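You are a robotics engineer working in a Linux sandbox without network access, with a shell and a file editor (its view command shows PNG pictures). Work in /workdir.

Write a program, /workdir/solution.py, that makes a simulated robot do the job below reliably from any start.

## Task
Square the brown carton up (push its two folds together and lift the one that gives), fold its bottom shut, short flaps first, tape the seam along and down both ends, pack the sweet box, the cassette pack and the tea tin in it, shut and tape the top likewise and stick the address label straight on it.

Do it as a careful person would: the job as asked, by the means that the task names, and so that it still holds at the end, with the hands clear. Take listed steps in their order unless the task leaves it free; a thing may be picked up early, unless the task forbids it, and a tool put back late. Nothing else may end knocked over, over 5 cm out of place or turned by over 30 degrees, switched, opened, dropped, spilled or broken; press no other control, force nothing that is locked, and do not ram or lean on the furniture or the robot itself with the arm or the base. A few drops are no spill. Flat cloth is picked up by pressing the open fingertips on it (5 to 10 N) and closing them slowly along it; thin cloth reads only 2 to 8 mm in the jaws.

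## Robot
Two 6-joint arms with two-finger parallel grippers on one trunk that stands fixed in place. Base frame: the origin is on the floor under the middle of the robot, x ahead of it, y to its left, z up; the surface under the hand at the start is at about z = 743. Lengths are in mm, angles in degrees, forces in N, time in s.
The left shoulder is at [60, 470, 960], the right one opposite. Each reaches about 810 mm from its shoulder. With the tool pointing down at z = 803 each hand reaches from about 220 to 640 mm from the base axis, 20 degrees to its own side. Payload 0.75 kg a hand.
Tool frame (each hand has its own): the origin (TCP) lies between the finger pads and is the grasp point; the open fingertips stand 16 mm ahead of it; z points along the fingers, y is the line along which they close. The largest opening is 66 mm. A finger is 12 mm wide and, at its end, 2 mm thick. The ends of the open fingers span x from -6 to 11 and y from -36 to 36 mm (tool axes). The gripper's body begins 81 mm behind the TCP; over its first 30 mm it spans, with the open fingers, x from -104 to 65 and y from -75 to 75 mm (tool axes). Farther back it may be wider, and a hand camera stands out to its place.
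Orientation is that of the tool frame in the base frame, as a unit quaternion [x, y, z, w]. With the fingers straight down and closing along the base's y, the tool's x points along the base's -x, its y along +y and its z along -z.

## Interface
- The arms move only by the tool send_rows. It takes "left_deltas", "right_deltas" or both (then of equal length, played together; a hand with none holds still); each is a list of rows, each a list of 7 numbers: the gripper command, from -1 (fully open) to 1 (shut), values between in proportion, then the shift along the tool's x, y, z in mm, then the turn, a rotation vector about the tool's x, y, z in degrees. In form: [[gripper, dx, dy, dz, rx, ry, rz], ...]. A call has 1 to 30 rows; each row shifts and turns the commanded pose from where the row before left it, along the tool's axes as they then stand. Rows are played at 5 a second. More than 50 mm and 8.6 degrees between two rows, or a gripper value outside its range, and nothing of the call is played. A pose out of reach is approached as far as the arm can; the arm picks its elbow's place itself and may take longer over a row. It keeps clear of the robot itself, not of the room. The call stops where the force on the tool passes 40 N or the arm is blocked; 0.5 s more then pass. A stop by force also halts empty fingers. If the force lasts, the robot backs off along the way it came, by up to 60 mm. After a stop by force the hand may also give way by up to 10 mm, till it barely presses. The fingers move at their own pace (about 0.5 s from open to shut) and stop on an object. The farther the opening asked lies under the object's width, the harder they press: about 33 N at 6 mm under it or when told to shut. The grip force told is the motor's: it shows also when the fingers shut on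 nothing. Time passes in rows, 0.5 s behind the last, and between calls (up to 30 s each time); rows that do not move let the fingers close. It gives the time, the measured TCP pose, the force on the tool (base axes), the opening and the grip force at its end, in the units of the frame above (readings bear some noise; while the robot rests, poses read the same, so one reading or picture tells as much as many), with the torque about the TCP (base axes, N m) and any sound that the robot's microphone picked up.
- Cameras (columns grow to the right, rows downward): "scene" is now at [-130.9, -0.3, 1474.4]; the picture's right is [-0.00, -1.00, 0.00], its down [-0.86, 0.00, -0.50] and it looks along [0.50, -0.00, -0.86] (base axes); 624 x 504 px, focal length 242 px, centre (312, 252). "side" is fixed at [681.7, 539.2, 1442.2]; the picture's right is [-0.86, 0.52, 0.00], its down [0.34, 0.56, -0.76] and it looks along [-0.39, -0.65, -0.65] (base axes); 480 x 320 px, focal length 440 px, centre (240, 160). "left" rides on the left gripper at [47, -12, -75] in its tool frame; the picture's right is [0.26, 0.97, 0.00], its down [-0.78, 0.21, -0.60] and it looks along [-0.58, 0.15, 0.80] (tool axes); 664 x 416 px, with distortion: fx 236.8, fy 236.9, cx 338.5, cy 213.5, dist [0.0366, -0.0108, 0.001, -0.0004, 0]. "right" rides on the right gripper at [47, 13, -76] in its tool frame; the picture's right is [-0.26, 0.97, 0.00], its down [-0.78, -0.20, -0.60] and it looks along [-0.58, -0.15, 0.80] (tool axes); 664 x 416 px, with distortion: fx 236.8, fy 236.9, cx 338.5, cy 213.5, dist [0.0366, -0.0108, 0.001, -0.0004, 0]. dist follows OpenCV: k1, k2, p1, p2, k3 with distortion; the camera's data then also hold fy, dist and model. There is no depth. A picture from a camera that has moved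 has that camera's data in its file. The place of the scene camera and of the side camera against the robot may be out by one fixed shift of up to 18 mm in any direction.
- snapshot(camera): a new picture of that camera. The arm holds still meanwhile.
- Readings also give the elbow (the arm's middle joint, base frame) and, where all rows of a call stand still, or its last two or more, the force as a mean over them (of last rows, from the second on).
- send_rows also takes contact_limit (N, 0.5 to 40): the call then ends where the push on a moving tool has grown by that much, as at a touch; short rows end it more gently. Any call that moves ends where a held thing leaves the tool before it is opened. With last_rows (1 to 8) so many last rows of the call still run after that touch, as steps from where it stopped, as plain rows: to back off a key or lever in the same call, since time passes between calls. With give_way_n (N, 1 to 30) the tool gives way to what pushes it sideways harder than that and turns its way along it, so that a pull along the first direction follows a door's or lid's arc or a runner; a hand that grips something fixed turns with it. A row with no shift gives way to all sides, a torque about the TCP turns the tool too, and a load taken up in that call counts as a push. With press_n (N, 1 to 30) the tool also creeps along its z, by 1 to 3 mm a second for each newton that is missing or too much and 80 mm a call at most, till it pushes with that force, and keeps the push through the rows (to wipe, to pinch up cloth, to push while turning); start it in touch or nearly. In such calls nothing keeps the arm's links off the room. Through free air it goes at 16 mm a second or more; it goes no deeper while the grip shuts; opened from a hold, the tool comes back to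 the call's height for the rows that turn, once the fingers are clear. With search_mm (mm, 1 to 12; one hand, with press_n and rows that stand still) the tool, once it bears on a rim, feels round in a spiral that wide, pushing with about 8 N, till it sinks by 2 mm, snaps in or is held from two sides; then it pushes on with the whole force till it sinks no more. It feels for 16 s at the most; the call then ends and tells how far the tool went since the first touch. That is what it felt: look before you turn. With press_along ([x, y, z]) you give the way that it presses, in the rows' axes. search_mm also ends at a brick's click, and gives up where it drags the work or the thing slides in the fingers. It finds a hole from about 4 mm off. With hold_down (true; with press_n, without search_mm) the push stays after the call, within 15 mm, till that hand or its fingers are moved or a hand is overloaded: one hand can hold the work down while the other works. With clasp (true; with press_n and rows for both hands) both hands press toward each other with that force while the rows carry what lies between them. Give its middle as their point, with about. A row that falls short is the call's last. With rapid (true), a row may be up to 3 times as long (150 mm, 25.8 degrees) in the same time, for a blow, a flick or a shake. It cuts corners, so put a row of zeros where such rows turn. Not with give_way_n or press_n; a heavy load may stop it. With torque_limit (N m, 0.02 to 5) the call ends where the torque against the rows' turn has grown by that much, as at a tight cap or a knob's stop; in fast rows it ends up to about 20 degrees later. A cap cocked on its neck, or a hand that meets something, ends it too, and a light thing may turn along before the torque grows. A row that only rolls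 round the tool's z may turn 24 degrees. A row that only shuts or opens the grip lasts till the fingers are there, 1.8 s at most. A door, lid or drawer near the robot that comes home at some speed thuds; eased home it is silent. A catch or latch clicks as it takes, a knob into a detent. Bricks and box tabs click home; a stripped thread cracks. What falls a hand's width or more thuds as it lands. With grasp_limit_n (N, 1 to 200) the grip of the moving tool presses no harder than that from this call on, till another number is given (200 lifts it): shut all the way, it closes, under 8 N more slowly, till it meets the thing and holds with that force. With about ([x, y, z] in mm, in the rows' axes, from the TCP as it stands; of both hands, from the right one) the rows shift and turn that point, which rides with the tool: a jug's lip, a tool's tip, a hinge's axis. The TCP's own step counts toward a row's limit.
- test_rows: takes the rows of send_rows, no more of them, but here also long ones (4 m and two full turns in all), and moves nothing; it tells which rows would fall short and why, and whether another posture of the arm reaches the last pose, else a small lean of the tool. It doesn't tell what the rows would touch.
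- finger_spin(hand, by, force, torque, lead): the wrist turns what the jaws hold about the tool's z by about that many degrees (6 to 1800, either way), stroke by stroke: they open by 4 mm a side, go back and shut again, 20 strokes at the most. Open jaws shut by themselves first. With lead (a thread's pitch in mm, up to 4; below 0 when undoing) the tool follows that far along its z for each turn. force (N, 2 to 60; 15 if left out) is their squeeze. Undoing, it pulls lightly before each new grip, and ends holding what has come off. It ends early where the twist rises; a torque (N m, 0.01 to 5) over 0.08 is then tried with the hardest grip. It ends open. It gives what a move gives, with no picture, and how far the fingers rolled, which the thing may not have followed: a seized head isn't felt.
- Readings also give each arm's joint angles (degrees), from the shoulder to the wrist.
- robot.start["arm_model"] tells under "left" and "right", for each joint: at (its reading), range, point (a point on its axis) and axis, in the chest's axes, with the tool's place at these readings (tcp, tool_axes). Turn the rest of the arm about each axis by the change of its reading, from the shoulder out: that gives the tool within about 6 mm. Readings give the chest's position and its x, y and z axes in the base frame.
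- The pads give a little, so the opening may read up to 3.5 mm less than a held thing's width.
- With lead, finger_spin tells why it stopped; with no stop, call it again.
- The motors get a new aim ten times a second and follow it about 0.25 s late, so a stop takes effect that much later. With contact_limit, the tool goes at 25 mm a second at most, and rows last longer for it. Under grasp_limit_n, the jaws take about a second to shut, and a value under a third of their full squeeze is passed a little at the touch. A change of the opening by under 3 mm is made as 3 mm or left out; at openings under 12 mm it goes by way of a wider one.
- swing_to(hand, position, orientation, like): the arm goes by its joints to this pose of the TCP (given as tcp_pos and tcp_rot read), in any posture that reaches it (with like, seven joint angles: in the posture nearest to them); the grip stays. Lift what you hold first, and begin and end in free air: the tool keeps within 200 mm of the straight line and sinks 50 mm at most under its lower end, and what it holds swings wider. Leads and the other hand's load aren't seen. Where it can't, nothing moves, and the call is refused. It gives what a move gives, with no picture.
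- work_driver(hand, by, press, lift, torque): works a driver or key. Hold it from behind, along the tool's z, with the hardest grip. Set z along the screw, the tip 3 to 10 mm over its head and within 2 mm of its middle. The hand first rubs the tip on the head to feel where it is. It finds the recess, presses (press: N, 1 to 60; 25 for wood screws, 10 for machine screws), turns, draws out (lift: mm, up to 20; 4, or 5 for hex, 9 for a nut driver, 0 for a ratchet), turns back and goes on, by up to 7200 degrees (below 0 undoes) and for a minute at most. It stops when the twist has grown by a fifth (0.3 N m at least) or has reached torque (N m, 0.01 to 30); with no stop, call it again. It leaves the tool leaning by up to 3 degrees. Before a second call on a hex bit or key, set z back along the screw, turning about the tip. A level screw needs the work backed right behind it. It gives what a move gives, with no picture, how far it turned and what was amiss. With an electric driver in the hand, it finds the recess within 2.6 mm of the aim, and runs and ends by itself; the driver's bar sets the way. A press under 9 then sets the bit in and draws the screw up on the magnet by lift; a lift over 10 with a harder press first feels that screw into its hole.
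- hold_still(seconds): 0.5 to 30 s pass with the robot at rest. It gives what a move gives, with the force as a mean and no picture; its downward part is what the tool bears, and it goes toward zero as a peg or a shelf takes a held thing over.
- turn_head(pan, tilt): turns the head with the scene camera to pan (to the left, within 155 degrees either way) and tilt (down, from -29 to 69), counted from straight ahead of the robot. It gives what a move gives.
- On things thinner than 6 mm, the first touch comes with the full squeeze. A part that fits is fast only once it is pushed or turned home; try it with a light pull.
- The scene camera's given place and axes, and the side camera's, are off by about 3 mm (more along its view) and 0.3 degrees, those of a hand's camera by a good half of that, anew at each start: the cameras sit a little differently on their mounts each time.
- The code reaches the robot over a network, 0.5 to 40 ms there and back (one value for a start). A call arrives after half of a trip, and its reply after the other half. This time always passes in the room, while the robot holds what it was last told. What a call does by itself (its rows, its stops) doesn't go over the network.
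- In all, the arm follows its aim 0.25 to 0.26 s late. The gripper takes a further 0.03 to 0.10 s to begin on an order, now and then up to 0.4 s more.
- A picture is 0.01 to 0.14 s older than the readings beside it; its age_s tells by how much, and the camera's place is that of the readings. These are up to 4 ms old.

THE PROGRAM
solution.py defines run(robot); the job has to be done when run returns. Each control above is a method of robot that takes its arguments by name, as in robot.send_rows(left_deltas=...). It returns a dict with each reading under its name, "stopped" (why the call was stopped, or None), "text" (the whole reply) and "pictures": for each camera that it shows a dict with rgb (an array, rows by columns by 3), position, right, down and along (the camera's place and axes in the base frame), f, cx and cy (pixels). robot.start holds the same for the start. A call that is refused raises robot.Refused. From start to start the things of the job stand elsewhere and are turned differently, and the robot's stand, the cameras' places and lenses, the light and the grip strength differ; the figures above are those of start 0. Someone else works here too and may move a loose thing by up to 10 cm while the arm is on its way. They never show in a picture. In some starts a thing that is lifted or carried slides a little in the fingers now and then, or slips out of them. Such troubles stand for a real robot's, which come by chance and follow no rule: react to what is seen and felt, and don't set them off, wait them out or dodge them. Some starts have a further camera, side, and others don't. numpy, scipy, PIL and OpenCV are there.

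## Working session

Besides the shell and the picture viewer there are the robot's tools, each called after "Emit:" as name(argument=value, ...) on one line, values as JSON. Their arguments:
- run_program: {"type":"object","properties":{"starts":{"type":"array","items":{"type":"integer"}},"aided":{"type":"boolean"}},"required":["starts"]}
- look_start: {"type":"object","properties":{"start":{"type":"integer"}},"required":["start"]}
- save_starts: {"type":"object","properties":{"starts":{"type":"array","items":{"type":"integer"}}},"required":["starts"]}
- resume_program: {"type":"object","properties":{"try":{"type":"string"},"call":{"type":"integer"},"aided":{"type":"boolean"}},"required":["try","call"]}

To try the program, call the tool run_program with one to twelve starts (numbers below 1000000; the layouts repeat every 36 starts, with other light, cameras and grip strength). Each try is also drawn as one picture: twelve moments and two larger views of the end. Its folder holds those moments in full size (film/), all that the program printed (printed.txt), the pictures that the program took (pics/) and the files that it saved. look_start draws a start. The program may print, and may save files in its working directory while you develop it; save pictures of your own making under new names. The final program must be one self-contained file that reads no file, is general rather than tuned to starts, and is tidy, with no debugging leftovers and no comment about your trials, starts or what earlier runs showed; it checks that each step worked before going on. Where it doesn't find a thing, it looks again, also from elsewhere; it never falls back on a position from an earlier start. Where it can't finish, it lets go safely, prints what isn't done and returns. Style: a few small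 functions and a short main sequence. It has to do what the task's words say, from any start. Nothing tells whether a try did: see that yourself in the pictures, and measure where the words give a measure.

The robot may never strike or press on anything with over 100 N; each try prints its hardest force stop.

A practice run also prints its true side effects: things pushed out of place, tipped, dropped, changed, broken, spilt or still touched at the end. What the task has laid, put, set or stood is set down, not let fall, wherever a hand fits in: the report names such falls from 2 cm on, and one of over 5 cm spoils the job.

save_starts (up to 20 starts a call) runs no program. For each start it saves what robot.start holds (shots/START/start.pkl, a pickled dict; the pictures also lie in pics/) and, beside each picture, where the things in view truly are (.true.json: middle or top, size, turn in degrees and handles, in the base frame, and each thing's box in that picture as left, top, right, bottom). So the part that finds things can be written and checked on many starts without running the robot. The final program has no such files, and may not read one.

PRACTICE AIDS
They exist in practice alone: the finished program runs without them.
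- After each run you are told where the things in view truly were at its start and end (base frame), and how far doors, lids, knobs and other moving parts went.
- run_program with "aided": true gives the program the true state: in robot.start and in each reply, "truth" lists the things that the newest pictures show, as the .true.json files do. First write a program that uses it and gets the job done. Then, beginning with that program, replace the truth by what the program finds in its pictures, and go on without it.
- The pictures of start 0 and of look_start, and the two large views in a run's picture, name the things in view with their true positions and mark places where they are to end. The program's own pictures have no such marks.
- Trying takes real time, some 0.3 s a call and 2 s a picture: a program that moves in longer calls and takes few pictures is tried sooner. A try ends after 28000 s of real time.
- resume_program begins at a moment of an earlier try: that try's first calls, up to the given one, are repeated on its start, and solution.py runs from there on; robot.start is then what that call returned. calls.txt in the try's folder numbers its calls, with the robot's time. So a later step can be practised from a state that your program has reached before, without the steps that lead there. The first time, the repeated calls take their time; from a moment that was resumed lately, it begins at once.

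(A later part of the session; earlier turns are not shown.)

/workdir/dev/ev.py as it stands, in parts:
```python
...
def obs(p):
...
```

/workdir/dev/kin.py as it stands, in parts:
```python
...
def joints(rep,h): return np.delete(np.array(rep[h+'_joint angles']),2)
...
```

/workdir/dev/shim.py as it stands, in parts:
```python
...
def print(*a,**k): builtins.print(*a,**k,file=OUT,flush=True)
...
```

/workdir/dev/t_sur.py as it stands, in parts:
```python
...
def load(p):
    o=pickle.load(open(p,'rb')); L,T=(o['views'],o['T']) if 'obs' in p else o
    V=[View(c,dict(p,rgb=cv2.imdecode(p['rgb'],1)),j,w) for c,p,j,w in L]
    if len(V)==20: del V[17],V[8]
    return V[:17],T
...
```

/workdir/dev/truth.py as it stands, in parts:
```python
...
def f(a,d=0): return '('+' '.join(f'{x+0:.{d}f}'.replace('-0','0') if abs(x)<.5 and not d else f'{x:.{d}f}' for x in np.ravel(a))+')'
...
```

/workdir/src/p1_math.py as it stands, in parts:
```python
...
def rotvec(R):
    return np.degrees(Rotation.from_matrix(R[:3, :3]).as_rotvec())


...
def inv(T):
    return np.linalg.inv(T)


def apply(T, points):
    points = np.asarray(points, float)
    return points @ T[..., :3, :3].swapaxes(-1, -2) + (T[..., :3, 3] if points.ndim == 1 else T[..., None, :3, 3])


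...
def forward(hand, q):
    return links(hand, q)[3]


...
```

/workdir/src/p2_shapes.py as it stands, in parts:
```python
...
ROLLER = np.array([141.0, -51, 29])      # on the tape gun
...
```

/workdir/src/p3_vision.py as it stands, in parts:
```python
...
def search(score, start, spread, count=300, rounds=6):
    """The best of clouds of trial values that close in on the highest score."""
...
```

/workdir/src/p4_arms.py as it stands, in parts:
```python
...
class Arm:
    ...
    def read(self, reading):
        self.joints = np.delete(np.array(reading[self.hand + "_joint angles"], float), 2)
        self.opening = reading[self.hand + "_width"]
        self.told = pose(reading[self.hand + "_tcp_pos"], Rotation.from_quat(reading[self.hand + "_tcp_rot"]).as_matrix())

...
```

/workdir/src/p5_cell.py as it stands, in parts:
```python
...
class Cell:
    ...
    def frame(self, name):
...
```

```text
truly, at the end (base frame, mm): brown carton middle [428.0, -142.0, 738.0], turned -112.0 degrees; sweet box middle [-50.0, -3.0, 851.0], turned 180.0 degrees; brown carton inside top [384.0, -124.0, 815.0], turned -112.0 degrees; cassette pack middle [60.0, -85.0, 868.0], turned -180.0 degrees; tea tin middle [52.0, 76.0, 868.0], turned 169.0 degrees; address label middle [508.0, 48.0, 784.0], turned -77.0 degrees; red tape gun middle [418.0, -588.0, 765.0], turned -6.0 degrees; brown carton right top flap middle [441.0, -346.0, 740.0], turned to -0.1 degrees (shut 90.0, open 0.0); brown carton back wall middle [373.0, -281.0, 747.0], turned to 178.0 degrees (shut 90.0, open 0.0); brown carton back top flap middle [457.0, -315.0, 747.0], turned to 0.5 degrees (shut 90.0, open 0.0); brown carton back bottom flap middle [288.0, -247.0, 747.0], turned to -0.1 degrees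 (shut 90.0, open 0.0)
truly, parts that move: brown carton left bottom flap turns from 90 (shut) to 0 (open) degrees: 0 at the start, -0.1 to 0 on the way, -0.1 at the end; brown carton front bottom flap turns from 90 (shut) to 0 (open) degrees: 0 at the start, 0 to 0.5 on the way, 0.5 at the end; brown carton left wall turns from 90 (shut) to 0 (open) degrees: 2 at the start, 2 to 3.2 on the way, 2 at the end; brown carton back bottom flap turns from 90 (shut) to 0 (open) degrees: 0 at the start, -0.3 to 0 on the way, -0.1 at the end; brown carton back wall turns from 90 (shut) to 0 (open) degrees: 178 at the start, 176.8 to 178 on the way, 178 at the end; brown carton left top flap turns from 90 (shut) to 0 (open) degrees: 0 at the start, -0.2 to 0 on the way, -0.2 at the end; brown carton front top flap turns from 90 (shut) to 0 (open) degrees: 0 at the start, 0 to 0.5 on the way, 0.5 at the end; brown carton back top flap turns from 90 (shut) to 0 (open) degrees: 0 at the start, 0 to 0.5 on the way, 0.5 at the end

start 1: the program ran to its end; ended at 1427 s after 645 calls; force stops 0; side effects: none; picture: runs/094_start1/film.png
truly, at the start (base frame, mm): brown carton middle [377.0, -143.0, 743.0], turned -61.0 degrees; sweet box middle [377.0, 64.0, 759.0], turned -1.0 degrees; brown carton inside top [336.0, -165.0, 820.0], turned -61.0 degrees; cassette pack middle [258.0, 194.0, 776.0], turned -95.0 degrees; tea tin middle [364.0, 241.0, 776.0], turned -156.0 degrees; address label middle [569.0, 120.0, 816.0], turned -46.0 degrees; brown carton left bottom flap middle [283.0, -154.0, 750.0], turned to 0.0 degrees (shut 90.0, open 0.0); brown carton left wall middle [360.0, -112.0, 750.0], turned to 2.0 degrees (shut 90.0, open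 0.0); brown carton front bottom flap middle [297.0, -187.0, 743.0], turned to 0.0 degrees (shut 90.0, open 0.0); brown carton left top flap middle [437.0, -70.0, 750.0], turned to 0.0 degrees (shut 90.0, open 0.0); brown carton front top flap middle [457.0, -99.0, 743.0], turned to 0.0 degrees (shut 90.0, open 0.0); brown carton back bottom flap middle [369.0, -318.0, 752.0], turned to 0.0 degrees (shut 90.0, open 0.0); brown carton back wall middle [449.0, -274.0, 752.0], turned to 178.0 degrees (shut 90.0, open 0.0); brown carton back top flap middle [529.0, -230.0, 752.0], turned to 0.0 degrees (shut 90.0, open 0.0); label feeder middle [596.0, 146.0, 779.0], turned -46.0 degrees
truly, at the end (base frame, mm): brown carton middle [449.0, -108.0, 796.0], turned -40.0 degrees; address label middle [421.0, -144.0, 851.0], turned -130.0 degrees; brown carton back top flap middle [374.0, -196.0, 849.0], turned to 90.2 degrees (shut 90.0, open 0.0); brown carton back wall middle [349.0, -225.0, 796.0], turned to 89.8 degrees (shut 90.0, open 0.0); brown carton right top flap middle [455.0, -214.0, 846.0], turned to 89.9 degrees (shut 90.0, open 0.0); red tape gun middle [549.0, -474.0, 770.0], turned 25.0 degrees; brown carton right wall middle [484.0, -239.0, 796.0], turned to 90.2 degrees (shut 90.0, open 0.0); brown carton front top flap middle [424.0, -138.0, 849.0], turned to 90.3 degrees (shut 90.0, open 0.0); brown carton left top flap middle [342.0, -120.0, 846.0], turned to 89.9 degrees (shut 90.0, open 0.0)
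truly, parts that move: brown carton left bottom flap turns from 90 (shut) to 0 (open) degrees: 0 at the start, 0 to 152.1 on the way, 89.7 at the end; brown carton left wall turns from 90 (shut) to 0 (open) degrees: 2 at the start, 2 to 135 on the way, 90.2 at the end; brown carton front bottom flap turns from 90 (shut) to 0 (open) degrees: 0 at the start, 0 to 90.6 on the way, 90 at the end; brown carton left top flap turns from 90 (shut) to 0 (open) degrees: 0 at the start, 0 to 109.3 on the way, 89.9 at the end; brown carton front top flap turns from 90 (shut) to 0 (open) degrees: 0 at the start, -94.8 to 90.3 on the way, 90.3 at the end; brown carton back bottom flap turns from 90 (shut) to 0 (open) degrees: 0 at the start, 0 to 90.6 on the way, 90 at the end; brown carton back wall turns from 90 (shut) to 0 (open) degrees: 178 at the start, 45 to 178 on the way, 89.8 at the end; brown carton back top flap turns from 90 (shut) to 0 (open) degrees: 0 at the start, -110.8 to 90.3 on the way, 90.2 at the end

start 2: the program ran to its end; ended at 848 s after 361 calls; force stops 0; side effects: carton is still touched; pc tea is still touched; pc sweet is still touched; pc tapes is still touched; picture: runs/094_start2/film.png
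truly, at the start (base frame, mm): brown carton middle [364.0, -140.0, 750.0], turned -97.0 degrees; sweet box middle [420.0, 98.0, 766.0], turned -176.0 degrees; brown carton inside top [317.0, -134.0, 827.0], turned -97.0 degrees; cassette pack middle [440.0, 243.0, 783.0], turned 135.0 degrees; tea tin middle [568.0, 80.0, 783.0], turned 169.0 degrees; address label middle [572.0, 196.0, 823.0], turned -77.0 degrees; brown carton left wall middle [368.0, -105.0, 757.0], turned to 2.0 degrees (shut 90.0, open 0.0); brown carton left bottom flap middle [282.0, -94.0, 757.0], turned to 0.0 degrees (shut 90.0, open 0.0); brown carton front bottom flap middle [273.0, -128.0, 750.0], turned to 0.0 degrees (shut 90.0, open 0.0); brown carton left top flap middle [455.0, -116.0, 757.0], turned to 0.0 degrees (shut 90.0, open 0.0); brown carton front top flap middle [454.0, -151.0, 750.0], turned to 0.0 degrees (shut 90.0, open 0.0); brown carton back wall middle [345.0, -288.0, 759.0], turned to 178.0 degrees (shut 90.0, open 0.0); brown carton back bottom flap middle [254.0, -277.0, 759.0], turned to 0.0 degrees (shut 90.0, open 0.0); brown carton back top flap middle [435.0, -300.0, 759.0], turned to 0.0 degrees (shut 90.0, open 0.0); label feeder middle [609.0, 204.0, 786.0], turned -77.0 degrees; brown carton leaflet middle [739.0, -161.0, 881.0], turned -107.0 degrees
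truly, at the end (base frame, mm): brown carton middle [219.0, 132.0, 868.0], turned -65.0 degrees; sweet box middle [54.0, 81.0, 851.0], turned -180.0 degrees; tea tin middle [-47.0, 1.0, 868.0], turned 16.0 degrees; address label middle [572.0, 196.0, 823.0], turned -77.0 degrees; brown carton left wall middle [241.0, 264.0, 868.0], turned to 88.5 degrees (shut 90.0, open 0.0); brown carton left bottom flap middle [250.0, 231.0, 919.0], turned to 90.3 degrees (shut 90.0, open 0.0); red tape gun middle [438.0, -508.0, 777.0], turned 25.0 degrees; brown carton back bottom flap middle [317.0, 179.0, 933.0], turned to 90.1 degrees (shut 90.0, open 0.0); brown carton back wall middle [358.0, 195.0, 885.0], turned to 91.5 degrees (shut 90.0, open 0.0); brown carton left top flap middle [253.0, 261.0, 781.0], turned to 1.2 degrees (shut 90.0, open 0.0); brown carton front bottom flap middle [246.0, 150.0, 925.0], turned to 90.1 degrees (shut 90.0, open 0.0); brown carton back top flap middle [369.0, 192.0, 794.0], turned to 0.9 degrees (shut 90.0, open 0.0); brown carton right bottom flap middle [314.0, 98.0, 931.0], turned to 90.8 degrees (shut 90.0, open 0.0)
truly, parts that move: brown carton left wall turns from 90 (shut) to 0 (open) degrees: 2 at the start, 2 to 135 on the way, 88.5 at the end; brown carton left bottom flap turns from 90 (shut) to 0 (open) degrees: 0 at the start, 0 to 154.5 on the way, 90.3 at the end; brown carton front bottom flap turns from 90 (shut) to 0 (open) degrees: 0 at the start, 0 to 90.5 on the way, 90.1 at the end; brown carton left top flap turns from 90 (shut) to 0 (open) degrees: 0 at the start, 0 to 1.6 on the way, 1.2 at the end; brown carton front top flap turns from 90 (shut) to 0 (open) degrees: 0 at the start, 0 to 5.3 on the way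, 0.1 at the end; brown carton back wall turns from 90 (shut) to 0 (open) degrees: 178 at the start, 45 to 178 on the way, 91.5 at the end; brown carton back bottom flap turns from 90 (shut) to 0 (open) degrees: 0 at the start, 0 to 90.6 on the way, 90.1 at the end; brown carton back top flap turns from 90 (shut) to 0 (open) degrees: 0 at the start, -1 to 1.1 on the way, 0.9 at the end

start 4: the program ran to its end; ended at 1110 s after 436 calls; force stops 0; side effects: pc tea is still touched; pc sweet is still touched; pc tapes is still touched; picture: runs/094_start4/film.png
truly, at the start (base frame, mm): brown carton middle [428.0, -281.0, 748.0], turned -89.0 degrees; sweet box middle [436.0, -117.0, 764.0], turned -12.0 degrees; brown carton inside top [381.0, -281.0, 825.0], turned -89.0 degrees; cassette pack middle [489.0, 169.0, 781.0], turned 93.0 degrees; tea tin middle [345.0, 106.0, 781.0], turned -19.0 degrees; address label middle [548.0, -34.0, 821.0], turned -89.0 degrees; brown carton left wall middle [428.0, -246.0, 755.0], turned to 2.0 degrees (shut 90.0, open 0.0); brown carton left bottom flap middle [340.0, -247.0, 755.0], turned to 0.0 degrees (shut 90.0, open 0.0); brown carton front bottom flap middle [337.0, -282.0, 748.0], turned to 0.0 degrees (shut 90.0, open 0.0); brown carton left top flap middle [515.0, -244.0, 755.0], turned to 0.0 degrees (shut 90.0, open 0.0); brown carton front top flap middle [519.0, -280.0, 748.0], turned to 0.0 degrees (shut 90.0, open 0.0); brown carton back wall middle [430.0, -431.0, 757.0], turned to 178.0 degrees (shut 90.0, open 0.0); brown carton back bottom flap middle [339.0, -432.0, 757.0], turned to 0.0 degrees (shut 90.0, open 0.0); label feeder middle [586.0, -34.0, 784.0], turned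 -89.0 degrees; brown carton right wall middle [431.0, -466.0, 751.0], turned to 2.0 degrees (shut 90.0, open 0.0); brown carton back top flap middle [522.0, -429.0, 757.0], turned to 0.0 degrees (shut 90.0, open 0.0)
truly, at the end (base frame, mm): brown carton middle [350.0, -237.0, 875.0], turned -43.0 degrees; sweet box middle [55.0, 85.0, 851.0], turned -1.0 degrees; brown carton inside top [403.0, -181.0, 922.0], turned -43.0 degrees; cassette pack middle [50.0, -88.0, 868.0], turned -179.0 degrees; tea tin middle [-62.0, -5.0, 868.0], turned 11.0 degrees; address label middle [548.0, -34.0, 821.0], turned -89.0 degrees; brown carton left wall middle [321.0, -105.0, 875.0], turned to 89.9 degrees (shut 90.0, open 0.0); brown carton right wall middle [485.0, -258.0, 875.0], turned to 89.9 degrees (shut 90.0, open 0.0); brown carton left bottom flap middle [349.0, -131.0, 923.0], turned to 91.8 degrees (shut 90.0, open 0.0); brown carton right bottom flap middle [457.0, -232.0, 923.0], turned to 91.6 degrees (shut 90.0, open 0.0); brown carton left top flap middle [321.0, -105.0, 788.0], turned to -1.1 degrees (shut 90.0, open 0.0); brown carton back bottom flap middle [430.0, -153.0, 928.0], turned to 90.4 degrees (shut 90.0, open 0.0); brown carton right top flap middle [484.0, -258.0, 788.0], turned to 1.3 degrees (shut 90.0, open 0.0); brown carton front bottom flap middle [377.0, -209.0, 928.0], turned to 90.3 degrees (shut 90.0, open 0.0); brown carton back wall middle [455.0, -125.0, 875.0], turned to 90.1 degrees (shut 90.0, open 0.0); brown carton front top flap middle [350.0, -238.0, 784.0], turned to -0.2 degrees (shut 90.0, open 0.0)
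truly, parts that move: brown carton left wall turns from 90 (shut) to 0 (open) degrees: 2 at the start, 2 to 135 on the way, 89.9 at the end; brown carton left bottom flap turns from 90 (shut) to 0 (open) degrees: 0 at the start, 0 to 152.7 on the way, 91.8 at the end; brown carton front bottom flap turns from 90 (shut) to 0 (open) degrees: 0 at the start, -1.4 to 90.5 on the way, 90.3 at the end; brown carton left top flap turns from 90 (shut) to 0 (open) degrees: 0 at the start, -3.9 to 0 on the way, -1.1 at the end; brown carton front top flap turns from 90 (shut) to 0 (open) degrees: 0 at the start, -0.2 to 7.7 on the way, -0.2 at the end; brown carton back wall turns from 90 (shut) to 0 (open) degrees: 178 at the start, 45 to 178 on the way, 90.1 at the end; brown carton back bottom flap turns from 90 (shut) to 0 (open) degrees: 0 at the start, -1.4 to 90.5 on the way, 90.4 at the end; brown carton right wall turns from 90 (shut) to 0 (open) degrees: 2 at the start, 2 to 135 on the way, 89.9 at the end

start 5: the program ran to its end; ended at 1134 s after 506 calls; force stops 0; side effects: none; picture: runs/094_start5/film.png
truly, at the start (base frame, mm): brown carton middle [451.0, -71.0, 735.0], turned -57.0 degrees; sweet box middle [362.0, 150.0, 751.0], turned -19.0 degrees; brown carton inside top [411.0, -97.0, 812.0], turned -57.0 degrees; cassette pack middle [386.0, 256.0, 768.0], turned -171.0 degrees; tea tin middle [499.0, 345.0, 768.0], turned 88.0 degrees; address label middle [578.0, 166.0, 808.0], turned -72.0 degrees; brown carton left bottom flap middle [359.0, -89.0, 741.0], turned to 0.0 degrees (shut 90.0, open 0.0); brown carton front bottom flap middle [374.0, -121.0, 735.0], turned to 0.0 degrees (shut 90.0, open 0.0);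 brown carton left wall middle [432.0, -41.0, 741.0], turned to 2.0 degrees (shut 90.0, open 0.0); brown carton back bottom flap middle [456.0, -246.0, 744.0], turned to 0.0 degrees (shut 90.0, open 0.0); brown carton left top flap middle [505.0, 6.0, 741.0], turned to 0.0 degrees (shut 90.0, open 0.0); brown carton back wall middle [533.0, -196.0, 744.0], turned to 178.0 degrees (shut 90.0, open 0.0); brown carton front top flap middle [527.0, -21.0, 735.0], turned to 0.0 degrees (shut 90.0, open 0.0); brown carton back top flap middle [609.0, -146.0, 744.0], turned to 0.0 degrees (shut 90.0, open 0.0); label feeder middle [614.0, 178.0, 771.0], turned -72.0 degrees; red tape gun middle [495.0, -461.0, 762.0], turned 36.0 degrees
truly, at the end (base frame, mm): brown carton middle [455.0, -66.0, 788.0], turned -41.0 degrees; address label middle [435.0, -98.0, 843.0], turned -131.0 degrees; red tape gun middle [498.0, -461.0, 762.0], turned 35.0 degrees; brown carton back top flap middle [378.0, -152.0, 841.0], turned to 90.2 degrees (shut 90.0, open 0.0); brown carton back wall middle [352.0, -180.0, 788.0], turned to 89.3 degrees (shut 90.0, open 0.0); brown carton right top flap middle [460.0, -171.0, 837.0], turned to 90.0 degrees (shut 90.0, open 0.0)
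truly, parts that move: brown carton left bottom flap turns from 90 (shut) to 0 (open) degrees: 0 at the start, 0 to 147.8 on the way, 89.7 at the end; brown carton front bottom flap turns from 90 (shut) to 0 (open) degrees: 0 at the start, 0 to 90.9 on the way, 90 at the end; brown carton left wall turns from 90 (shut) to 0 (open) degrees: 2 at the start, 2 to 135 on the way, 90.7 at the end; brown carton back bottom flap turns from 90 (shut) to 0 (open) degrees: 0 at the start, 0 to 90.9 on the way, 90 at the end; brown carton left top flap turns from 90 (shut) to 0 (open) degrees: 0 at the start, 0 to 109.2 on the way, 90 at the end; brown carton back wall turns from 90 (shut) to 0 (open) degrees: 178 at the start, 45 to 178 on the way, 89.3 at the end; brown carton front top flap turns from 90 (shut) to 0 (open) degrees: 0 at the start, -97.2 to 90.3 on the way, 90.3 at the end; brown carton back top flap turns from 90 (shut) to 0 (open) degrees: 0 at the start, -109.8 to 90.3 on the way, 90.2 at the end

start 6: the program ran to its end; ended at 847 s after 378 calls; force stops 0; side effects: carton back bottom is still touched; carton front bottom is still touched; pc tea is still touched; pc sweet is still touched; pc tapes is still touched; picture: runs/094_start6/film.png
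truly, at the start (base frame, mm): brown carton middle [472.0, -102.0, 735.0], turned -114.0 degrees; sweet box middle [343.0, 151.0, 751.0], turned 77.0 degrees; brown carton inside top [429.0, -83.0, 811.0], turned -114.0 degrees; cassette pack middle [528.0, 166.0, 768.0], turned 12.0 degrees; tea tin middle [500.0, 90.0, 768.0], turned -102.0 degrees; address label middle [621.0, 80.0, 808.0], turned -94.0 degrees; brown carton back bottom flap middle [328.0, -203.0, 744.0], turned to 0.0 degrees (shut 90.0, open 0.0); brown carton left bottom flap middle [406.0, -35.0, 741.0], turned to 0.0 degrees (shut 90.0, open 0.0); brown carton front bottom flap middle [389.0, -65.0, 735.0], turned to 0.0 degrees (shut 90.0, open 0.0); brown carton back wall middle [411.0, -240.0, 744.0], turned to 178.0 degrees (shut 90.0, open 0.0); brown carton left wall middle [486.0, -70.0, 741.0], turned to 2.0 degrees (shut 90.0, open 0.0); brown carton back top flap middle [495.0, -276.0, 744.0], turned to 0.0 degrees (shut 90.0, open 0.0); brown carton front top flap middle [556.0, -139.0, 735.0], turned to 0.0 degrees (shut 90.0, open 0.0); brown carton left top flap middle [566.0, -106.0, 741.0], turned to 0.0 degrees (shut 90.0, open 0.0); label feeder middle [659.0, 77.0, 770.0], turned -94.0 degrees
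truly, at the end (base frame, mm): brown carton middle [198.0, 126.0, 854.0], turned -80.0 degrees; sweet box middle [52.0, -87.0, 851.0], turned 1.0 degrees; brown carton inside top [271.0, 140.0, 906.0], turned -80.0 degrees; cassette pack middle [-55.0, -4.0, 868.0], turned 31.0 degrees; tea tin middle [47.0, 76.0, 868.0], turned 170.0 degrees; address label middle [621.0, 80.0, 808.0], turned -94.0 degrees; brown carton left bottom flap middle [257.0, 209.0, 907.0], turned to 90.4 degrees (shut 90.0, open 0.0); brown carton front bottom flap middle [230.0, 133.0, 921.0], turned to 72.8 degrees (shut 90.0, open 0.0); brown carton back bottom flap middle [309.0, 141.0, 919.0], turned to 82.4 degrees (shut 90.0, open 0.0); brown carton left wall middle [255.0, 247.0, 857.0], turned to 87.7 degrees (shut 90.0, open 0.0); red tape gun middle [496.0, -617.0, 760.0], turned 27.0 degrees; brown carton back wall middle [350.0, 147.0, 863.0], turned to 92.3 degrees (shut 90.0, open 0.0); brown carton right bottom flap middle [285.0, 64.0, 909.0], turned to 90.4 degrees (shut 90.0, open 0.0); brown carton left top flap middle [260.0, 248.0, 770.0], turned to -1.4 degrees (shut 90.0, open 0.0); brown carton right wall middle [293.0, 26.0, 860.0], turned to 87.7 degrees (shut 90.0, open 0.0); brown carton front top flap middle [203.0, 126.0, 763.0], turned to 0.1 degrees (shut 90.0, open 0.0)
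truly, parts that move: brown carton back bottom flap turns from 90 (shut) to 0 (open) degrees: 0 at the start, -1.5 to 90.8 on the way, 82.4 at the end; brown carton left bottom flap turns from 90 (shut) to 0 (open) degrees: 0 at the start, 0 to 156.6 on the way, 90.4 at the end; brown carton front bottom flap turns from 90 (shut) to 0 (open) degrees: 0 at the start, -1.1 to 90.8 on the way, 72.8 at the end; brown carton back wall turns from 90 (shut) to 0 (open) degrees: 178 at the start, 45 to 178 on the way, 92.3 at the end; brown carton left wall turns from 90 (shut) to 0 (open) degrees: 2 at the start, 2 to 135 on the way, 87.7 at the end; brown carton back top flap turns from 90 (shut) to 0 (open) degrees: 0 at the start, -0.6 to 0.8 on the way, 0.8 at the end; brown carton front top flap turns from 90 (shut) to 0 (open) degrees: 0 at the start, 0 to 2.9 on the way, 0.1 at the end; brown carton left top flap turns from 90 (shut) to 0 (open) degrees: 0 at the start, -1.4 to 1.6 on the way, -1.4 at the end
```

```bash
cd /workdir; W=700 ./outs | sed -E 's/\[[0-9]+ (rip|snap|rip, snap|snap, rip)\] //g; s/ [0-9]+:(shelve|slide|bend|pack|roll)@[0-9]+( [0-9]+:[a-z_]+@)/\2/g'
```

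```text
== 094_start0
0:survey@1  dz (-1.2)
 plan g7(367 -627 3) s2(330 -180 -90) t6(385 -185 -40)
1:shelve@53 [o3 cass moved 75] 3:shelve@92 5:shove_gun@109 6:drag@121 7:square@146 9:bend@211 11:tape@238 [273 rip, rip, rip] [274 rip, rip] [276 rip, rip, rip] [278 rip, rip] 13:roll@311 15:bend@348 17:pack@378 19:bend@416 20:tape@435 [473 rip, snap, rip, rip] [474 rip, rip] [476 rip, rip, rip, rip] [478 rip, rip, snap, rip] 21:shove_gun@498 23:label@510 24:check_label@532 25:park@540 cpu 253 t 1226.4
== 094_start1
0:survey@1  dz (1.8)
 plan g11(545 -468 26) s6(380 -130 -90) t8(410 -110 -40)
1:shelve@51 3:shelve@85 5:shove_gun@102 6:drag@102 7:square@130 9:bend@165    !! 174 stopped in row 21 (left hand): the held thing left the tool; the commanded pose is no [-2.6, 3.7, 0.2] [1.8, 1.9, 1.2]
10:slide@180 11:tape@195 [225 refused it found no way there; nothing moved] [233 rip, rip] [234 rip, rip] [236 rip, rip, rip, rip] [gaps 22 (52 10)] FAILED the tape has gaps tape
[289 refused it found no way there; nothing moved] [297 rip, rip] [298 rip, rip] [300 rip, rip, rip, rip] [302 rip, rip] [306 refused it found no way there; nothing moved] 13:roll@338 15:bend@377 17:pack@407 19:bend@446 20:tape@464 [498 refused it found no way there; nothing moved] [506 rip, snap, rip, rip] [507 rip, rip] [509 rip, rip, rip, rip] [gaps 14 (44 18)] FAILED the tape has gaps tape
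[561 refused it found no way there; nothing moved] [569 rip, snap, rip, rip, rip] [570 rip, rip] [572 rip, rip, rip, rip] [574 rip, rip, snap, rip] 21:shove_gun@596 23:label@609 24:check_label@628 25:park@638 cpu 270 t 1427.0
== 094_start2
0:survey@1  dz (0.0) tape(-5 -4 0)
 plan g11(432 -511 25) s5(380 -130 -90) t8(410 -110 -40)
1:shelve@53 2:shelve@69 [79 thud]    !! 79 stopped in row 5 (left hand): the held thing left the tool; the commanded pose is now [0.0, 0.1, 1.0] [-1.0, 0.1, -0.3]
FAILED the sweet box is not where it should be shelve put reach
  o6 sought sweet (369 72 0 0) False [370.0, 73.0, 766.0] -180.0 0
3:shelve@105 5:shove_gun@121 6:drag@121 7:square@136 [o16 cart moved 28] 9:bend@172    !! 182 stopped in row 21 (left hand): the held thing left the tool; the commanded pose is no [-3.4, 5.1, -2.4] [1.5, 1.0, 0.4]
10:slide@188 11:tape@203 [239 rip, rip] [240 rip, rip] [242 rip, rip, rip, rip] [gaps 22 (52 10)] FAILED the tape has gaps tape
   !! 291 stopped in row 14 (right hand): the held thing left the tool; the commanded pose is n [-0.6, 0.8, 4.0] [-0.8, 0.3, 1.0]
FAILED the tape gun is not where it should be bring pick rise
  o36 sought tape  (411 -547 22 0) False [415.0, -543.0, 777.0] 22.0 0
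  o39 held tape  slid (-3 -1 0) err (8 -5 -2)    truth misfit (8)
  o42 carto (88) (90 91 90 90) (288 163 -64) err (2) (-2 -7 -2 -8) (139 -267 23 0) the carton is not where it should be
FAILED the carton is not where it should be tape approach locate
  o43 sought carto (507 -487 -13 0) False [219.0, 132.0, 868.0] -65.0 84
FAILED the left hand does not get at the carton tape shut approach
FAILED the left hand does not get at the carton tape shut approach
KeyError('too many failures') [('run', 1949), ('run', 1775), ('attempt', 1733), ('let_go', 1894)]
cpu 247 t 848.0
== 094_start3
0:survey@1  dz (1.1)
 plan g11(495 -759 11) s-1(330 -180 -90) t-2(360 -185 -30)
1:shelve@53 3:shelve@86 5:shove_gun@104 6:drag@104 7:square@129 [o16 cart moved 26] 9:bend@164    !! 173 stopped in row 21 (left hand): the held thing left the tool; the commanded pose is no [1.2, -7.1, -0.2] [-0.2, 3.5, 0.1]
10:slide@179 11:tape@195 [224 refused it found no way there; nothing moved] [232 rip, rip] [233 rip, rip] [235 rip, rip, rip, rip] [237 rip, rip] [gaps 17 (52 20)] FAILED the tape has gaps tape
[288 refused it found no way there; nothing moved] [296 rip, rip] [297 rip, rip] [299 rip, rip, rip, rip] [301 rip, rip] 13:roll@337 15:bend@373 17:pack@404 19:bend@442 20:tape@461 [494 refused it found no way there; nothing moved] [502 rip, rip] [503 rip, rip] [505 rip, rip, rip, rip] [507 rip, rip, snap, rip] 21:shove_gun@530 23:label@530 24:check_label@557 25:park@566 cpu 257 t 1282.3
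== 094_start4
0:survey@1  dz (0.8)
 plan g11(450 -670 12) s6(330 -130 -90) t5(385 -185 -40)
1:shelve@51    !! 59 stopped in row 7 (left hand): the held thing left the tool; the commanded pose is now [1.2, -0.5, -2.7] [-0.7, -0.1, -2.9]
FAILED the cassette pack is not where it should be shelve pick rise
  o3 sought casse (487 169 93 0) False [488.0, 170.0, 781.0] 93.0 0
2:shelve@87 FAILED the sweet box is not where it should be shelve pick rise
  o8 sought sweet (406 -25 167 0) False [407.0, -24.0, 764.0] -13.0 0
3:shelve@123 5:shove_gun@140 6:drag@140 [o16 cart moved 33] 7:square@161 FAILED the carton does not stay square square
[o22 cart moved 29] 9:bend@223 11:tape@250 [285 rip, rip, rip] [286 rip, rip] [288 rip, rip, rip] [gaps 17 (52 20)] FAILED the tape has gaps tape
[343 rip, rip] [344 rip, rip] [346 rip, rip, rip] [gaps 15 (52 24)] FAILED the tape has gaps tape
[401 rip, rip, rip] [402 rip, rip] [404 rip, rip, rip] [gaps 17 (52 20)] FAILED the tape has gaps tape
KeyError('too many failures') [('run', 1949), ('run', 1775), ('attempt', 1733), ('let_go', 1894)]
cpu 298 t 1110.3
== 094_start5
0:survey@1  dz (-0.7)
 plan g11(496 -459 35) s6(380 -105 -90) t6(410 -110 -40)
1:shelve@51 3:shelve@85 5:shove_gun@102 6:drag@102 7:square@130 [o16 cart moved 27] 9:bend@166    !! 176 stopped in row 21 (right hand): the held thing left the tool; the commanded pose is n [-0.9, 2.9, 3.8] [0.8, 0.9, 1.9]
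10:slide@182 11:tape@197 [227 refused it found no way there; nothing moved] [235 rip, rip] [236 rip, rip] [238 rip, rip, rip, rip] [240 rip, rip]   o29 held tape  slid (-7 12 2) err (1 -2 0) 13:roll@275 15:bend@313 17:pack@344 19:bend@382 20:tape@400 [434 refused it found no way there; nothing moved] [442 rip, snap, rip, rip] [443 rip, rip] [445 rip, rip, rip, rip] [447 rip, rip]   o60 held tape  slid (-4 11 4) err (2 -5 4) 21:shove_gun@469 23:label@469 24:check_label@490 25:park@499 cpu 255 t 1133.7
== 094_start6
0:survey@1  dz (0.1) tape(-5 -2 -1) leaf(-3 -5 0)
 plan g8(503 -585 -8) s4(405 -55 -90) t6(410 -110 -40)
1:shelve@51 2:shelve@66   o6 held tea t slid (2 2 -4) err (-8 3 3) 4:shelve@98 5:shove_gun@98 6:drag@110 7:square@149 9:bend@185 11:tape@213    !! 240 stopped in row 7 (right hand): the held thing left the tool; the commanded pose is no [-1.5, 0.8, 4.2] [0.3, -1.0, 0.2]
FAILED the tape gun is not where it should be bring pick rise
  o31 sought tape  (502 -584 354 0) False [508.0, -582.0, 762.0] -6.0 0
  o34 held tape  slid (6 0 -7) err (8 -1 -8)   o35 held tape  slid (-4 0 4) err (-5 3 -8)   o37 carto (92) (54 90 43 90) (273 139 -80) err (-2) (38 0 51 -14) (146 -238 38 0) the carton is not where it should be
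FAILED the carton is not where it should be tape approach locate
  o38 sought carto (266 138 -79 0) False [198.0, 123.0, 854.0] -80.0 87
FAILED the right hand does not get at the carton bring approach reach
  o42 held tape  slid (-13 2 -2) err (-5 5 -9) FAILED the right hand does not get at the carton bring approach reach
[351 thud]    !! 351 stopped (right hand): the held thing left the tool; the commanded pose is now the mea [-1.4, 0.5, 2.9] [-0.3, -1.3, -2.8]
  o45 tape  (507 -628 29) err (14 35 -38 0) the tape gun is not where it should be
FAILED the tape gun is not where it should be bring pick approach
  o46 sought tape  (497 -634 7 0) False   
  o47 tape  (498 -620 27) err (-1 -14 -20 0) the tape gun is not where it should be
FAILED the tape gun is not where it should be bring pick approach
KeyError('too many failures') [('attempt', 1731), ('tape', 1656), ('attempt', 1733), ('let_go', 1894)]
cpu 272 t 846.8
== 094_start9
0:survey@1  dz (1.1)
 plan g7(288 -854 -6) s-4(305 -155 -90) t-2(360 -210 -30)
1:shelve@51 3:shelve@85 5:shove_gun@102 6:drag@102 7:square@129 [o16 cart moved 29] 9:bend@164    !! 173 stopped in row 21 (right hand): the held thing left the tool; the commanded pose is n [0.6, -2.5, 1.7] [0.4, 1.0, 2.2]
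   !! 174 stopped in row 1 (left hand): the held thing left the tool; the commanded pose is now [1.1, -2.2, 2.2] [-0.9, -1.8, -1.5]
10:slide@179 11:tape@194 FAILED the left hand does not get at the carton tape shut fold
FAILED the left hand does not get at the carton tape shut fold
FAILED the left hand does not get at the carton tape shut fold
FAILED the left hand does not get at the carton tape shut fold
Not done: taping its bottom, and all that follows it (the left hand does not get at the carton).
cpu 158 t 485.0
== 094_start12
0:survey@1  dz (-0.6)
 plan g7(417 -588 -7) s6(330 -130 -90) t6(410 -160 -40)
1:shelve@53 3:shelve@86 5:shove_gun@101 6:drag@114 7:square@139 [o18 cart moved 26]   o18 carto (2) (0 0 0 0) (331 -108 -87) err (0) (0 0 0 0) (17 -3 -3 0) 
[o19 cart moved 30]   o19 carto (2) (0 0 0 0) (352 -98 -89) err (0) (0 0 0 0) (25 -5 -7 0) 
[162 refused it found no way there; nothing moved] [163 thud] [o20 cart moved 61] FAILED the carton is not where it was seen square approach
FAILED the left hand does not get at the carton square approach reach
FAILED the left hand does not get at the carton square approach reach
FAILED the left hand does not get at the carton square approach reach
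Not done: squaring the carton, and all that follows it (the left hand does not get at the carton).
cpu 138 t 389.0
== 094_start15
0:survey@1  dz (-1.1) tape(5 -1 0)
 plan g11(314 -831 -1) s1(330 -130 -90) t-5(360 -210 -40)
1:shelve@53 3:shelve@87 5:shove_gun@104 6:drag@104   o14 carto (2) (0 0 0 0) (331 -128 -90) err (0) (0 0 0 0) (17 3 1 0) 
  o15 carto (2) (0 0 0 0) (331 -128 -90) err (0) (0 0 0 0) (18 4 0 0) 
7:square@143 [o18 cart moved 29] 9:bend@178    !! 186 stopped in row 21 (left hand): the held thing left the tool; the commanded pose is no [0.0, -0.6, 1.2] [-0.5, -0.2, 3.7]
10:slide@192 11:tape@207 [242 rip, rip, rip] [243 rip, rip] [245 rip, rip, rip] [247 rip, rip] 13:roll@282 15:bend@319 17:pack@351   o49 casse (317 -214 -30) err (-17 9 1 0) 
18:pack@371 20:tape@410 [o56 cart moved 52] [422 right hand out of reach, approached as far as the arm can: row 19 (row 19: the arm would meet the ro] FAILED right hand out of reach, approached as far as the arm can tape shut fold
[436 right hand out of reach, approached as far as the arm can: row 16 (row 16: the arm would meet the ro] FAILED right hand out of reach, approached as far as the arm can tape shut fold
[449 right hand out of reach, approached as far as the arm can: row 16 (row 16: the arm would meet the ro] FAILED right hand out of reach, approached as far as the arm can tape shut fold
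[462 right hand out of reach, approached as far as the arm can: row 16 (row 16: the arm would meet the ro] FAILED right hand out of reach, approached as far as the arm can tape shut fold
Not done: taping its top, and all that follows it (right hand out of reach, approached as far as the arm can).
cpu 246 t 1119.0
== 094_start21
0:survey@1  dz (0.2)
 plan g6(591 -728 27) s-9(355 -80 -82) t-3(410 -160 -30)
1:shelve@53 3:shelve@87 5:shove_gun@106 6:drag@106   o12 carto (2) (0 0 0 0) (360 -112 -105) err (0) (0 0 0 0) (-4 32 20 0) the carton is not where it should be
FAILED the carton is not where it should be drag expect locate
  o13 sought carto (361 -114 -105 0) False [360.0, -112.0, 733.0] -105.0 0
[o15 cart moved 28]   o17 carto (2) (0 0 0 0) (354 -105 -108) err (0) (0 0 0 0) (15 9 10 0) 
   !! 169 stopped in row 3 (right hand): the force on the tool passed its limit at 40 N (the re [-4.5, 6.0, 1.6] [5.3, 5.5, 2.8]
FAILED stopped in row 3 (right hand): the force on the tool passed its limit  drag follow follow
  o21 carto (2) (0 0 0 0) (350 -105 -107) err (0) (0 0 0 0) (11 15 11 0) 
   !! 206 stopped in row 3 (right hand): the force on the tool passed its limit at 43 N (the re [-4.6, 5.7, 0.6] [2.7, 1.8, 4.8]
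FAILED stopped in row 3 (right hand): the force on the tool passed its limit  drag follow follow
  o25 carto (2) (0 0 0 0) (348 -106 -106) err (0) (0 0 0 0) (13 9 9 0) 
  o28 carto (2) (0 0 0 0) (347 -106 -106) err (0) (0 0 0 0) (14 9 8 0) 
   !! 283 stopped in row 4 (right hand): the force on the tool passed its limit at 44 N (the re [-3.7, 5.4, 2.3] [5.9, 5.6, 4.8]
FAILED stopped in row 4 (right hand): the force on the tool passed its limit  drag follow follow
Not done: making room, and all that follows it (stopped in row 4 (right hand): the force on the tool passed its limit at 44 N (the readings are from after the stop); the commanded pose is now the measured one).
cpu 222 t 629.7
== 094_start31
0:survey@1  dz (3.4) tape(5 1 0)
 plan g11(382 -803 3) s2(355 -130 -90) t-1(385 -185 -40)
1:shelve@53 3:shelve@88 5:shove_gun@106 6:drag@106 7:square@131 9:bend@166 11:tape@193 [223 refused it found no way there; nothing moved] [231 rip, rip] [232 rip, rip] [234 rip, rip, rip, rip] [236 rip, rip] 13:roll@271 15:bend@308 17:pack@339 18:pack@359   o48 tea t (-50 0 180) the tea tin is not where it should be
FAILED the tea tin is not where it should be pack bring pick
  o49 sought tea t (-52 -1 60 81) False [-50.0, 0.0, 868.0] -106.0 0
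19:bend@392 20:tape@410 [444 refused it found no way there; nothing moved] [452 rip, snap, rip, rip] [453 rip, rip] [455 rip, rip, rip, rip] [457 rip, rip]   o62 held tape  slid (9 2 -4) err (8 -3 2) [gaps 14 (48 22)] FAILED the tape has gaps tape
[509 refused it found no way there; nothing moved] [517 rip, snap, rip, rip] [518 rip, rip] [520 rip, rip, rip, rip] [522 rip, rip, snap, rip] 21:shove_gun@545 23:label@545 24:check_label@567 25:park@575 cpu 292 t 1344.7
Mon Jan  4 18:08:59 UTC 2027
```

```bash
cd /workdir
cat dev/jl.py; grep -n "would meet" runs/094_start15/calls.txt | head -2 | cut -c1-400; sed -n '238,243p' runs/094_start6/calls.txt | cut -c1-250; ls runs/094_start6 | tr '\n' ' ' | sed -E 's/(obs|ck)[0-9]+.pkl //g'
```

```text
exec(open('/workdir/dev/sv.py').read())
d,hh,a,b=sys.argv[1:]
for h,n,st,w,F,sent,j,meant,way,le in pickle.load(open(glob.glob(f'runs/{d.replace("_","_start")}/joints.pkl')[0],'rb')):
    if int(a)<=n<=int(b) and not le and h[0]==hh: print(' ',h[0],n,f(j),f(j-sent),'tcp',f(forward(h,j)[:3,3]),'wr',f(links(h,j)[2][:3,3]))
238 498.1 s send_rows
239 501.4 s send_rows
240 504.4 s send_rows
241 504.4 s snapshot
242 505.1 s send_rows
243 506.8 s send_rows
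calls.txt film film.png joints.pkl out.txt pics printed.txt solution.py 
```

```bash
cd /workdir; cat > /tmp/t9.py <<'E'
exec(open('/workdir/dev/ev.py').read())
for r,ks in(('094_6',range(28,38)),('094_2',range(33,43))):
  for k in ks:
    o,C,V=obs(f'{r}/{k}'); print(o['id'],o['call'],o['kind'],o['name'][:5],f(V[0].joints['left'],1),f(forward('left',V[0].joints['left']+C.state['left'])[:3,3]),V[0].widths['left'])
E
OMP_NUM_THREADS=1 timeout 100 python3 /tmp/t9.py
```

```text
094_6/28 227 locate carto (50.7 22.5 81.2 34.9 35.9 -49.5) (384 -40 1011) 66.0
094_6/29 232 locate carto (47.9 32.7 80.5 55.6 41.9 -82.4) (378 -50 933) 66.0
094_6/30 237 locate tape  (47.9 32.7 80.5 55.6 41.9 -82.4) (377 -50 932) 66.0
094_6/31 248 seek tape  (47.9 32.8 80.3 55.8 41.9 -82.3) (378 -51 932) 66.0
094_6/32 253 locate tape  (47.9 32.8 80.2 55.8 41.9 -82.3) (378 -51 933) 66.0
094_6/33 264 locate carto (47.9 32.8 80.2 55.8 41.9 -82.3) (378 -51 933) 66.0
094_6/34 266 held tape  (47.9 32.8 80.2 55.8 41.9 -82.3) (378 -51 933) 66.0
094_6/35 278 held tape  (40.2 36.5 73.6 55.4 53.6 -88.6) (424 -17 933) 0.0
094_6/36 283 locate tape  (40.2 36.5 73.6 55.4 53.6 -88.6) (424 -17 933) 0.0
094_6/37 292 locate carto (65.6 15.8 84.7 -7.6 62.0 24.6) (281 19 988) 66.0
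094_2/33 279 locate carto (50.2 25.2 74.8 32.3 38.9 -42.3) (402 -43 1023) 66.1
094_2/34 284 locate carto (48.8 33.9 75.4 49.4 41.6 -69.2) (392 -57 948) 66.1
094_2/35 288 locate tape  (48.8 33.9 75.4 49.4 41.6 -69.2) (392 -57 948) 66.1
094_2/36 298 seek tape  (48.8 33.9 75.4 49.5 41.6 -69.2) (392 -58 948) 66.1
094_2/37 303 locate tape  (48.8 33.8 75.4 49.5 41.6 -69.2) (392 -58 949) 66.1
094_2/38 311 locate carto (48.8 33.8 75.4 49.5 41.6 -69.2) (392 -58 949) 66.1
094_2/39 313 held tape  (48.8 33.8 75.4 49.5 41.6 -69.2) (392 -58 949) 66.1
094_2/40 326 held tape  (41.0 37.4 69.2 50.7 53.2 -77.1) (438 -19 947) 0.0
094_2/41 331 locate tape  (41.0 37.4 69.2 50.7 53.2 -77.1) (438 -19 947) 0.0
094_2/42 340 locate carto (66.4 17.8 80.2 -9.4 64.2 31.2) (289 16 997) 66.1
```

```bash
cd /workdir; cat > dev/t_pass.py <<'E'
# t_pass.py runglob : geometry of each tape pass at the end of the last leg
exec(open('/workdir/dev/ev.py').read())
import re
for d in sorted(glob.glob(f'/workdir/runs/{sys.argv[1]}*')):
    JL=[j for j in pickle.load(open(d+'/joints.pkl','rb')) if j[0]=='right' and not j[9]]; txt=open(d+'/out.txt').read()
    P=sorted(glob.glob(d+'/obs*.pkl')); O=[pickle.load(open(p,'rb')) for p in P]
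    for i,o in enumerate(O):
        if o['kind']=='held' and o['name']=='tape gun' and O[i-1].get('name')=='carton' and i+3<len(O):
            o,C,V=obs(P[i]); c0=O[i-1]; c1=next((x for x in O[i+1:] if x.get('name')=='carton'),None)
            if c1 is None: continue
            js=[j for j in JL if o['call']<j[1]<O[i+1]['call'] and j[4]>5]; j=js[-1]
            Be=C.frame('carton'); C.state.update(c0['true']); B0=C.frame('carton'); C.state.update(c1['true']); B1=C.frame('carton')
            T=forward('right',j[6]+C.state['right']); A=forward('right',j[7]+C.state['right']); r=lambda g:apply(inv(g),ROLLER)
            m=re.search(rf'\[{j[1]} ([a-z, ]*)\]',txt)
            print(o['id'].ljust(9),'top' if C.flipped else 'bot',m[1].count('rip') if m else 0,'boxerr',f(apply(inv(B0),Be[:3,3])[:2]),'moved',f(apply(inv(B0),B1[:3,3])[:2]),'griperr',f(r(o['got'])-r(o['true'])),'after',f(r(O[i+1]['true'])-r(o['true'])),'lag',f(Be[:3,:3].T@(apply(T,r(o['got']))-apply(A,r(o['got'])))),f(Be[:3,:3].T@rotvec(T@inv(A)),1),'yaw',f(c0['true']['carton'][2]),'open',V[0].widths['right'])
E
OMP_NUM_THREADS=1 timeout 200 python3 dev/t_pass.py '09[34]' | sed 's/boxerr/b/; s/moved/m/; s/griperr/g/; s/after/a/'
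```

```text
093_24/27 bot 2 b (1 -7) m (0 0) g (8 -6 -4) a (12 -14 -0) lag (-7 -2 -18) (-0.8 0.5 0.0) yaw (-42) open 21.6
093_24/58 top 3 b (2 -6) m (0 0) g (10 -7 -4) a (15 -13 0) lag (-4 -4 -15) (-0.5 1.3 -0.1) yaw (-43) open 21.6
094_0/35  bot 2 b (-3 2) m (9 3) g (3 1 -4) a (2 6 0) lag (0 -6 -18) (-1.8 1.1 -0.3) yaw (-44) open 21.7
094_0/66  top 3 b (-4 0) m (0 0) g (4 3 -4) a (1 8 2) lag (-3 -5 -13) (-0.7 1.0 0.0) yaw (-40) open 21.7
094_1/28  bot 0 b (1 2) m (8 2) g (2 -1 -4) a (-2 8 0) lag (-8 -1 -18) (-0.7 0.7 0.2) yaw (-43) open 21.6
094_1/36  bot 2 b (-1 1) m (1 2) g (4 -3 -3) a (-5 9 -0) lag (-7 -3 -11) (-0.4 1.1 0.1) yaw (-41) open 21.6
094_1/67  top 1 b (-3 0) m (0 0) g (3 -1 -3) a (-4 10 0) lag (-9 -4 -14) (-0.5 0.9 0.7) yaw (-41) open 21.6
094_1/75  top 3 b (-3 -0) m (0 0) g (-2 4 -6) a (-2 13 -1) lag (-7 -6 -16) (-0.9 0.8 0.1) yaw (-41) open 21.6
094_15/30 bot 2 b (-1 -1) m (3 0) g (0 1 0) a (1 2 -2) lag (-6 0 -13) (0.1 1.1 0.3) yaw (-44) open 21.8
094_2/28  bot 0 b (-1 -2) m (9 2) g (7 -4 -2) a (11 -6 3) lag (-3 -2 -16) (-0.9 0.4 -0.3) yaw (-43) open 21.7
094_2/39  bot 0 b (-2 -1) m (-283 108) g (8 -5 -2) a (18 -10 4) lag (22 4 16) (-1.2 -4.8 -0.3) yaw (-41) open 21.7
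094_3/28  bot 2 b (0 -2) m (1 1) g (3 2 -3) a (7 8 -6) lag (18 5 24) (-1.4 -5.3 0.8) yaw (-34) open 21.7
094_3/36  bot 2 b (0 -0) m (4 2) g (3 4 -3) a (-5 12 0) lag (-4 -3 -10) (-0.5 1.4 -0.0) yaw (-34) open 21.7
094_3/67  top 3 b (0 -1) m (0 0) g (3 4 -3) a (-5 11 0) lag (-5 -2 -11) (-0.2 1.1 -0.2) yaw (-39) open 21.7
094_31/28 bot 2 b (2 1) m (9 2) g (-1 -2 0) a (-10 6 -1) lag (-2 -3 -11) (-1.0 0.3 -0.2) yaw (-42) open 21.6
094_31/61 top 2 b (-0 -1) m (0 0) g (1 -1 -2) a (2 5 -8) lag (20 4 20) (-2.5 -5.9 1.4) yaw (-42) open 21.6
094_31/69 top 3 b (1 1) m (0 -0) g (-0 -0 -0) a (-7 7 -3) lag (-3 -5 -13) (-0.7 1.0 -0.6) yaw (-42) open 21.6
094_4/34  bot 1 b (2 -1) m (2 3) g (4 2 -2) a (1 5 6) lag (17 11 28) (-0.4 -5.7 1.3) yaw (-44) open 21.6
094_4/42  bot 1 b (-2 -1) m (0 -0) g (3 2 -1) a (-5 7 1) lag (-7 2 -8) (0.3 0.3 0.1) yaw (-44) open 21.6
094_4/50  bot 1 b (2 -0) m (9 10) g (4 -2 -1) a (-9 3 7) lag (-11 13 27) (0.9 -3.8 3.6) yaw (-44) open 21.6
094_5/28  bot 2 b (1 1) m (1 3) g (3 -1 -2) a (-5 13 0) lag (-5 -2 -16) (-0.4 1.1 0.1) yaw (-42) open 21.6
094_5/59  top 2 b (0 1) m (-0 -0) g (4 -2 -2) a (-2 14 -2) lag (-5 -1 -13) (0.1 1.8 -0.1) yaw (-41) open 21.6
094_6/34  bot 0 b (-1 -2) m (-267 80) g (8 -1 -8) a (10 -4 3) lag (26 5 15) (-0.7 -3.9 -0.6) yaw (-41) open 21.8
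```

```bash
cd /workdir; cat dev/obm.py | head -20; OMP_NUM_THREADS=1 timeout 100 python3 dev/obm.py 3 0.62 094_4/37:left 094_4/45:left 094_4/53:left 094_1/31:left 094_1/70:left 094_3/31:left; ls runs/094_start{1,2,3,4,31}/pics | grep -c side
```

```text
# obm.py cols scale run/obs:cams ... : pictures of observations from several runs
exec(open('/workdir/dev/sv.py').read())
ims=[]
for a in sys.argv[3:]:
    r,a=a.split('/'); n,*c=a.split(':'); d=glob.glob(f'/workdir/runs/{r.replace("_","_start")}')[0]; o=pickle.load(open(f'{d}/obs{int(n):03d}.pkl','rb'))
    for cam,p,j,w in o['views']:
        if not c or cam[0] in c[0]:
            im=cv2.imdecode(p['rgb'],1)
            if cam=='scene': im=cv2.resize(im[110:318,150:482],None,fx=2,fy=2,interpolation=cv2.INTER_CUBIC)
            im=cv2.resize(im,None,fx=float(sys.argv[2]),fy=float(sys.argv[2]),interpolation=cv2.INTER_AREA); cv2.putText(im,r+'/'+n+cam,(2,12),0,.45,(0,255,255)); ims.append(im)
sheet(ims,int(sys.argv[1]))
30
```

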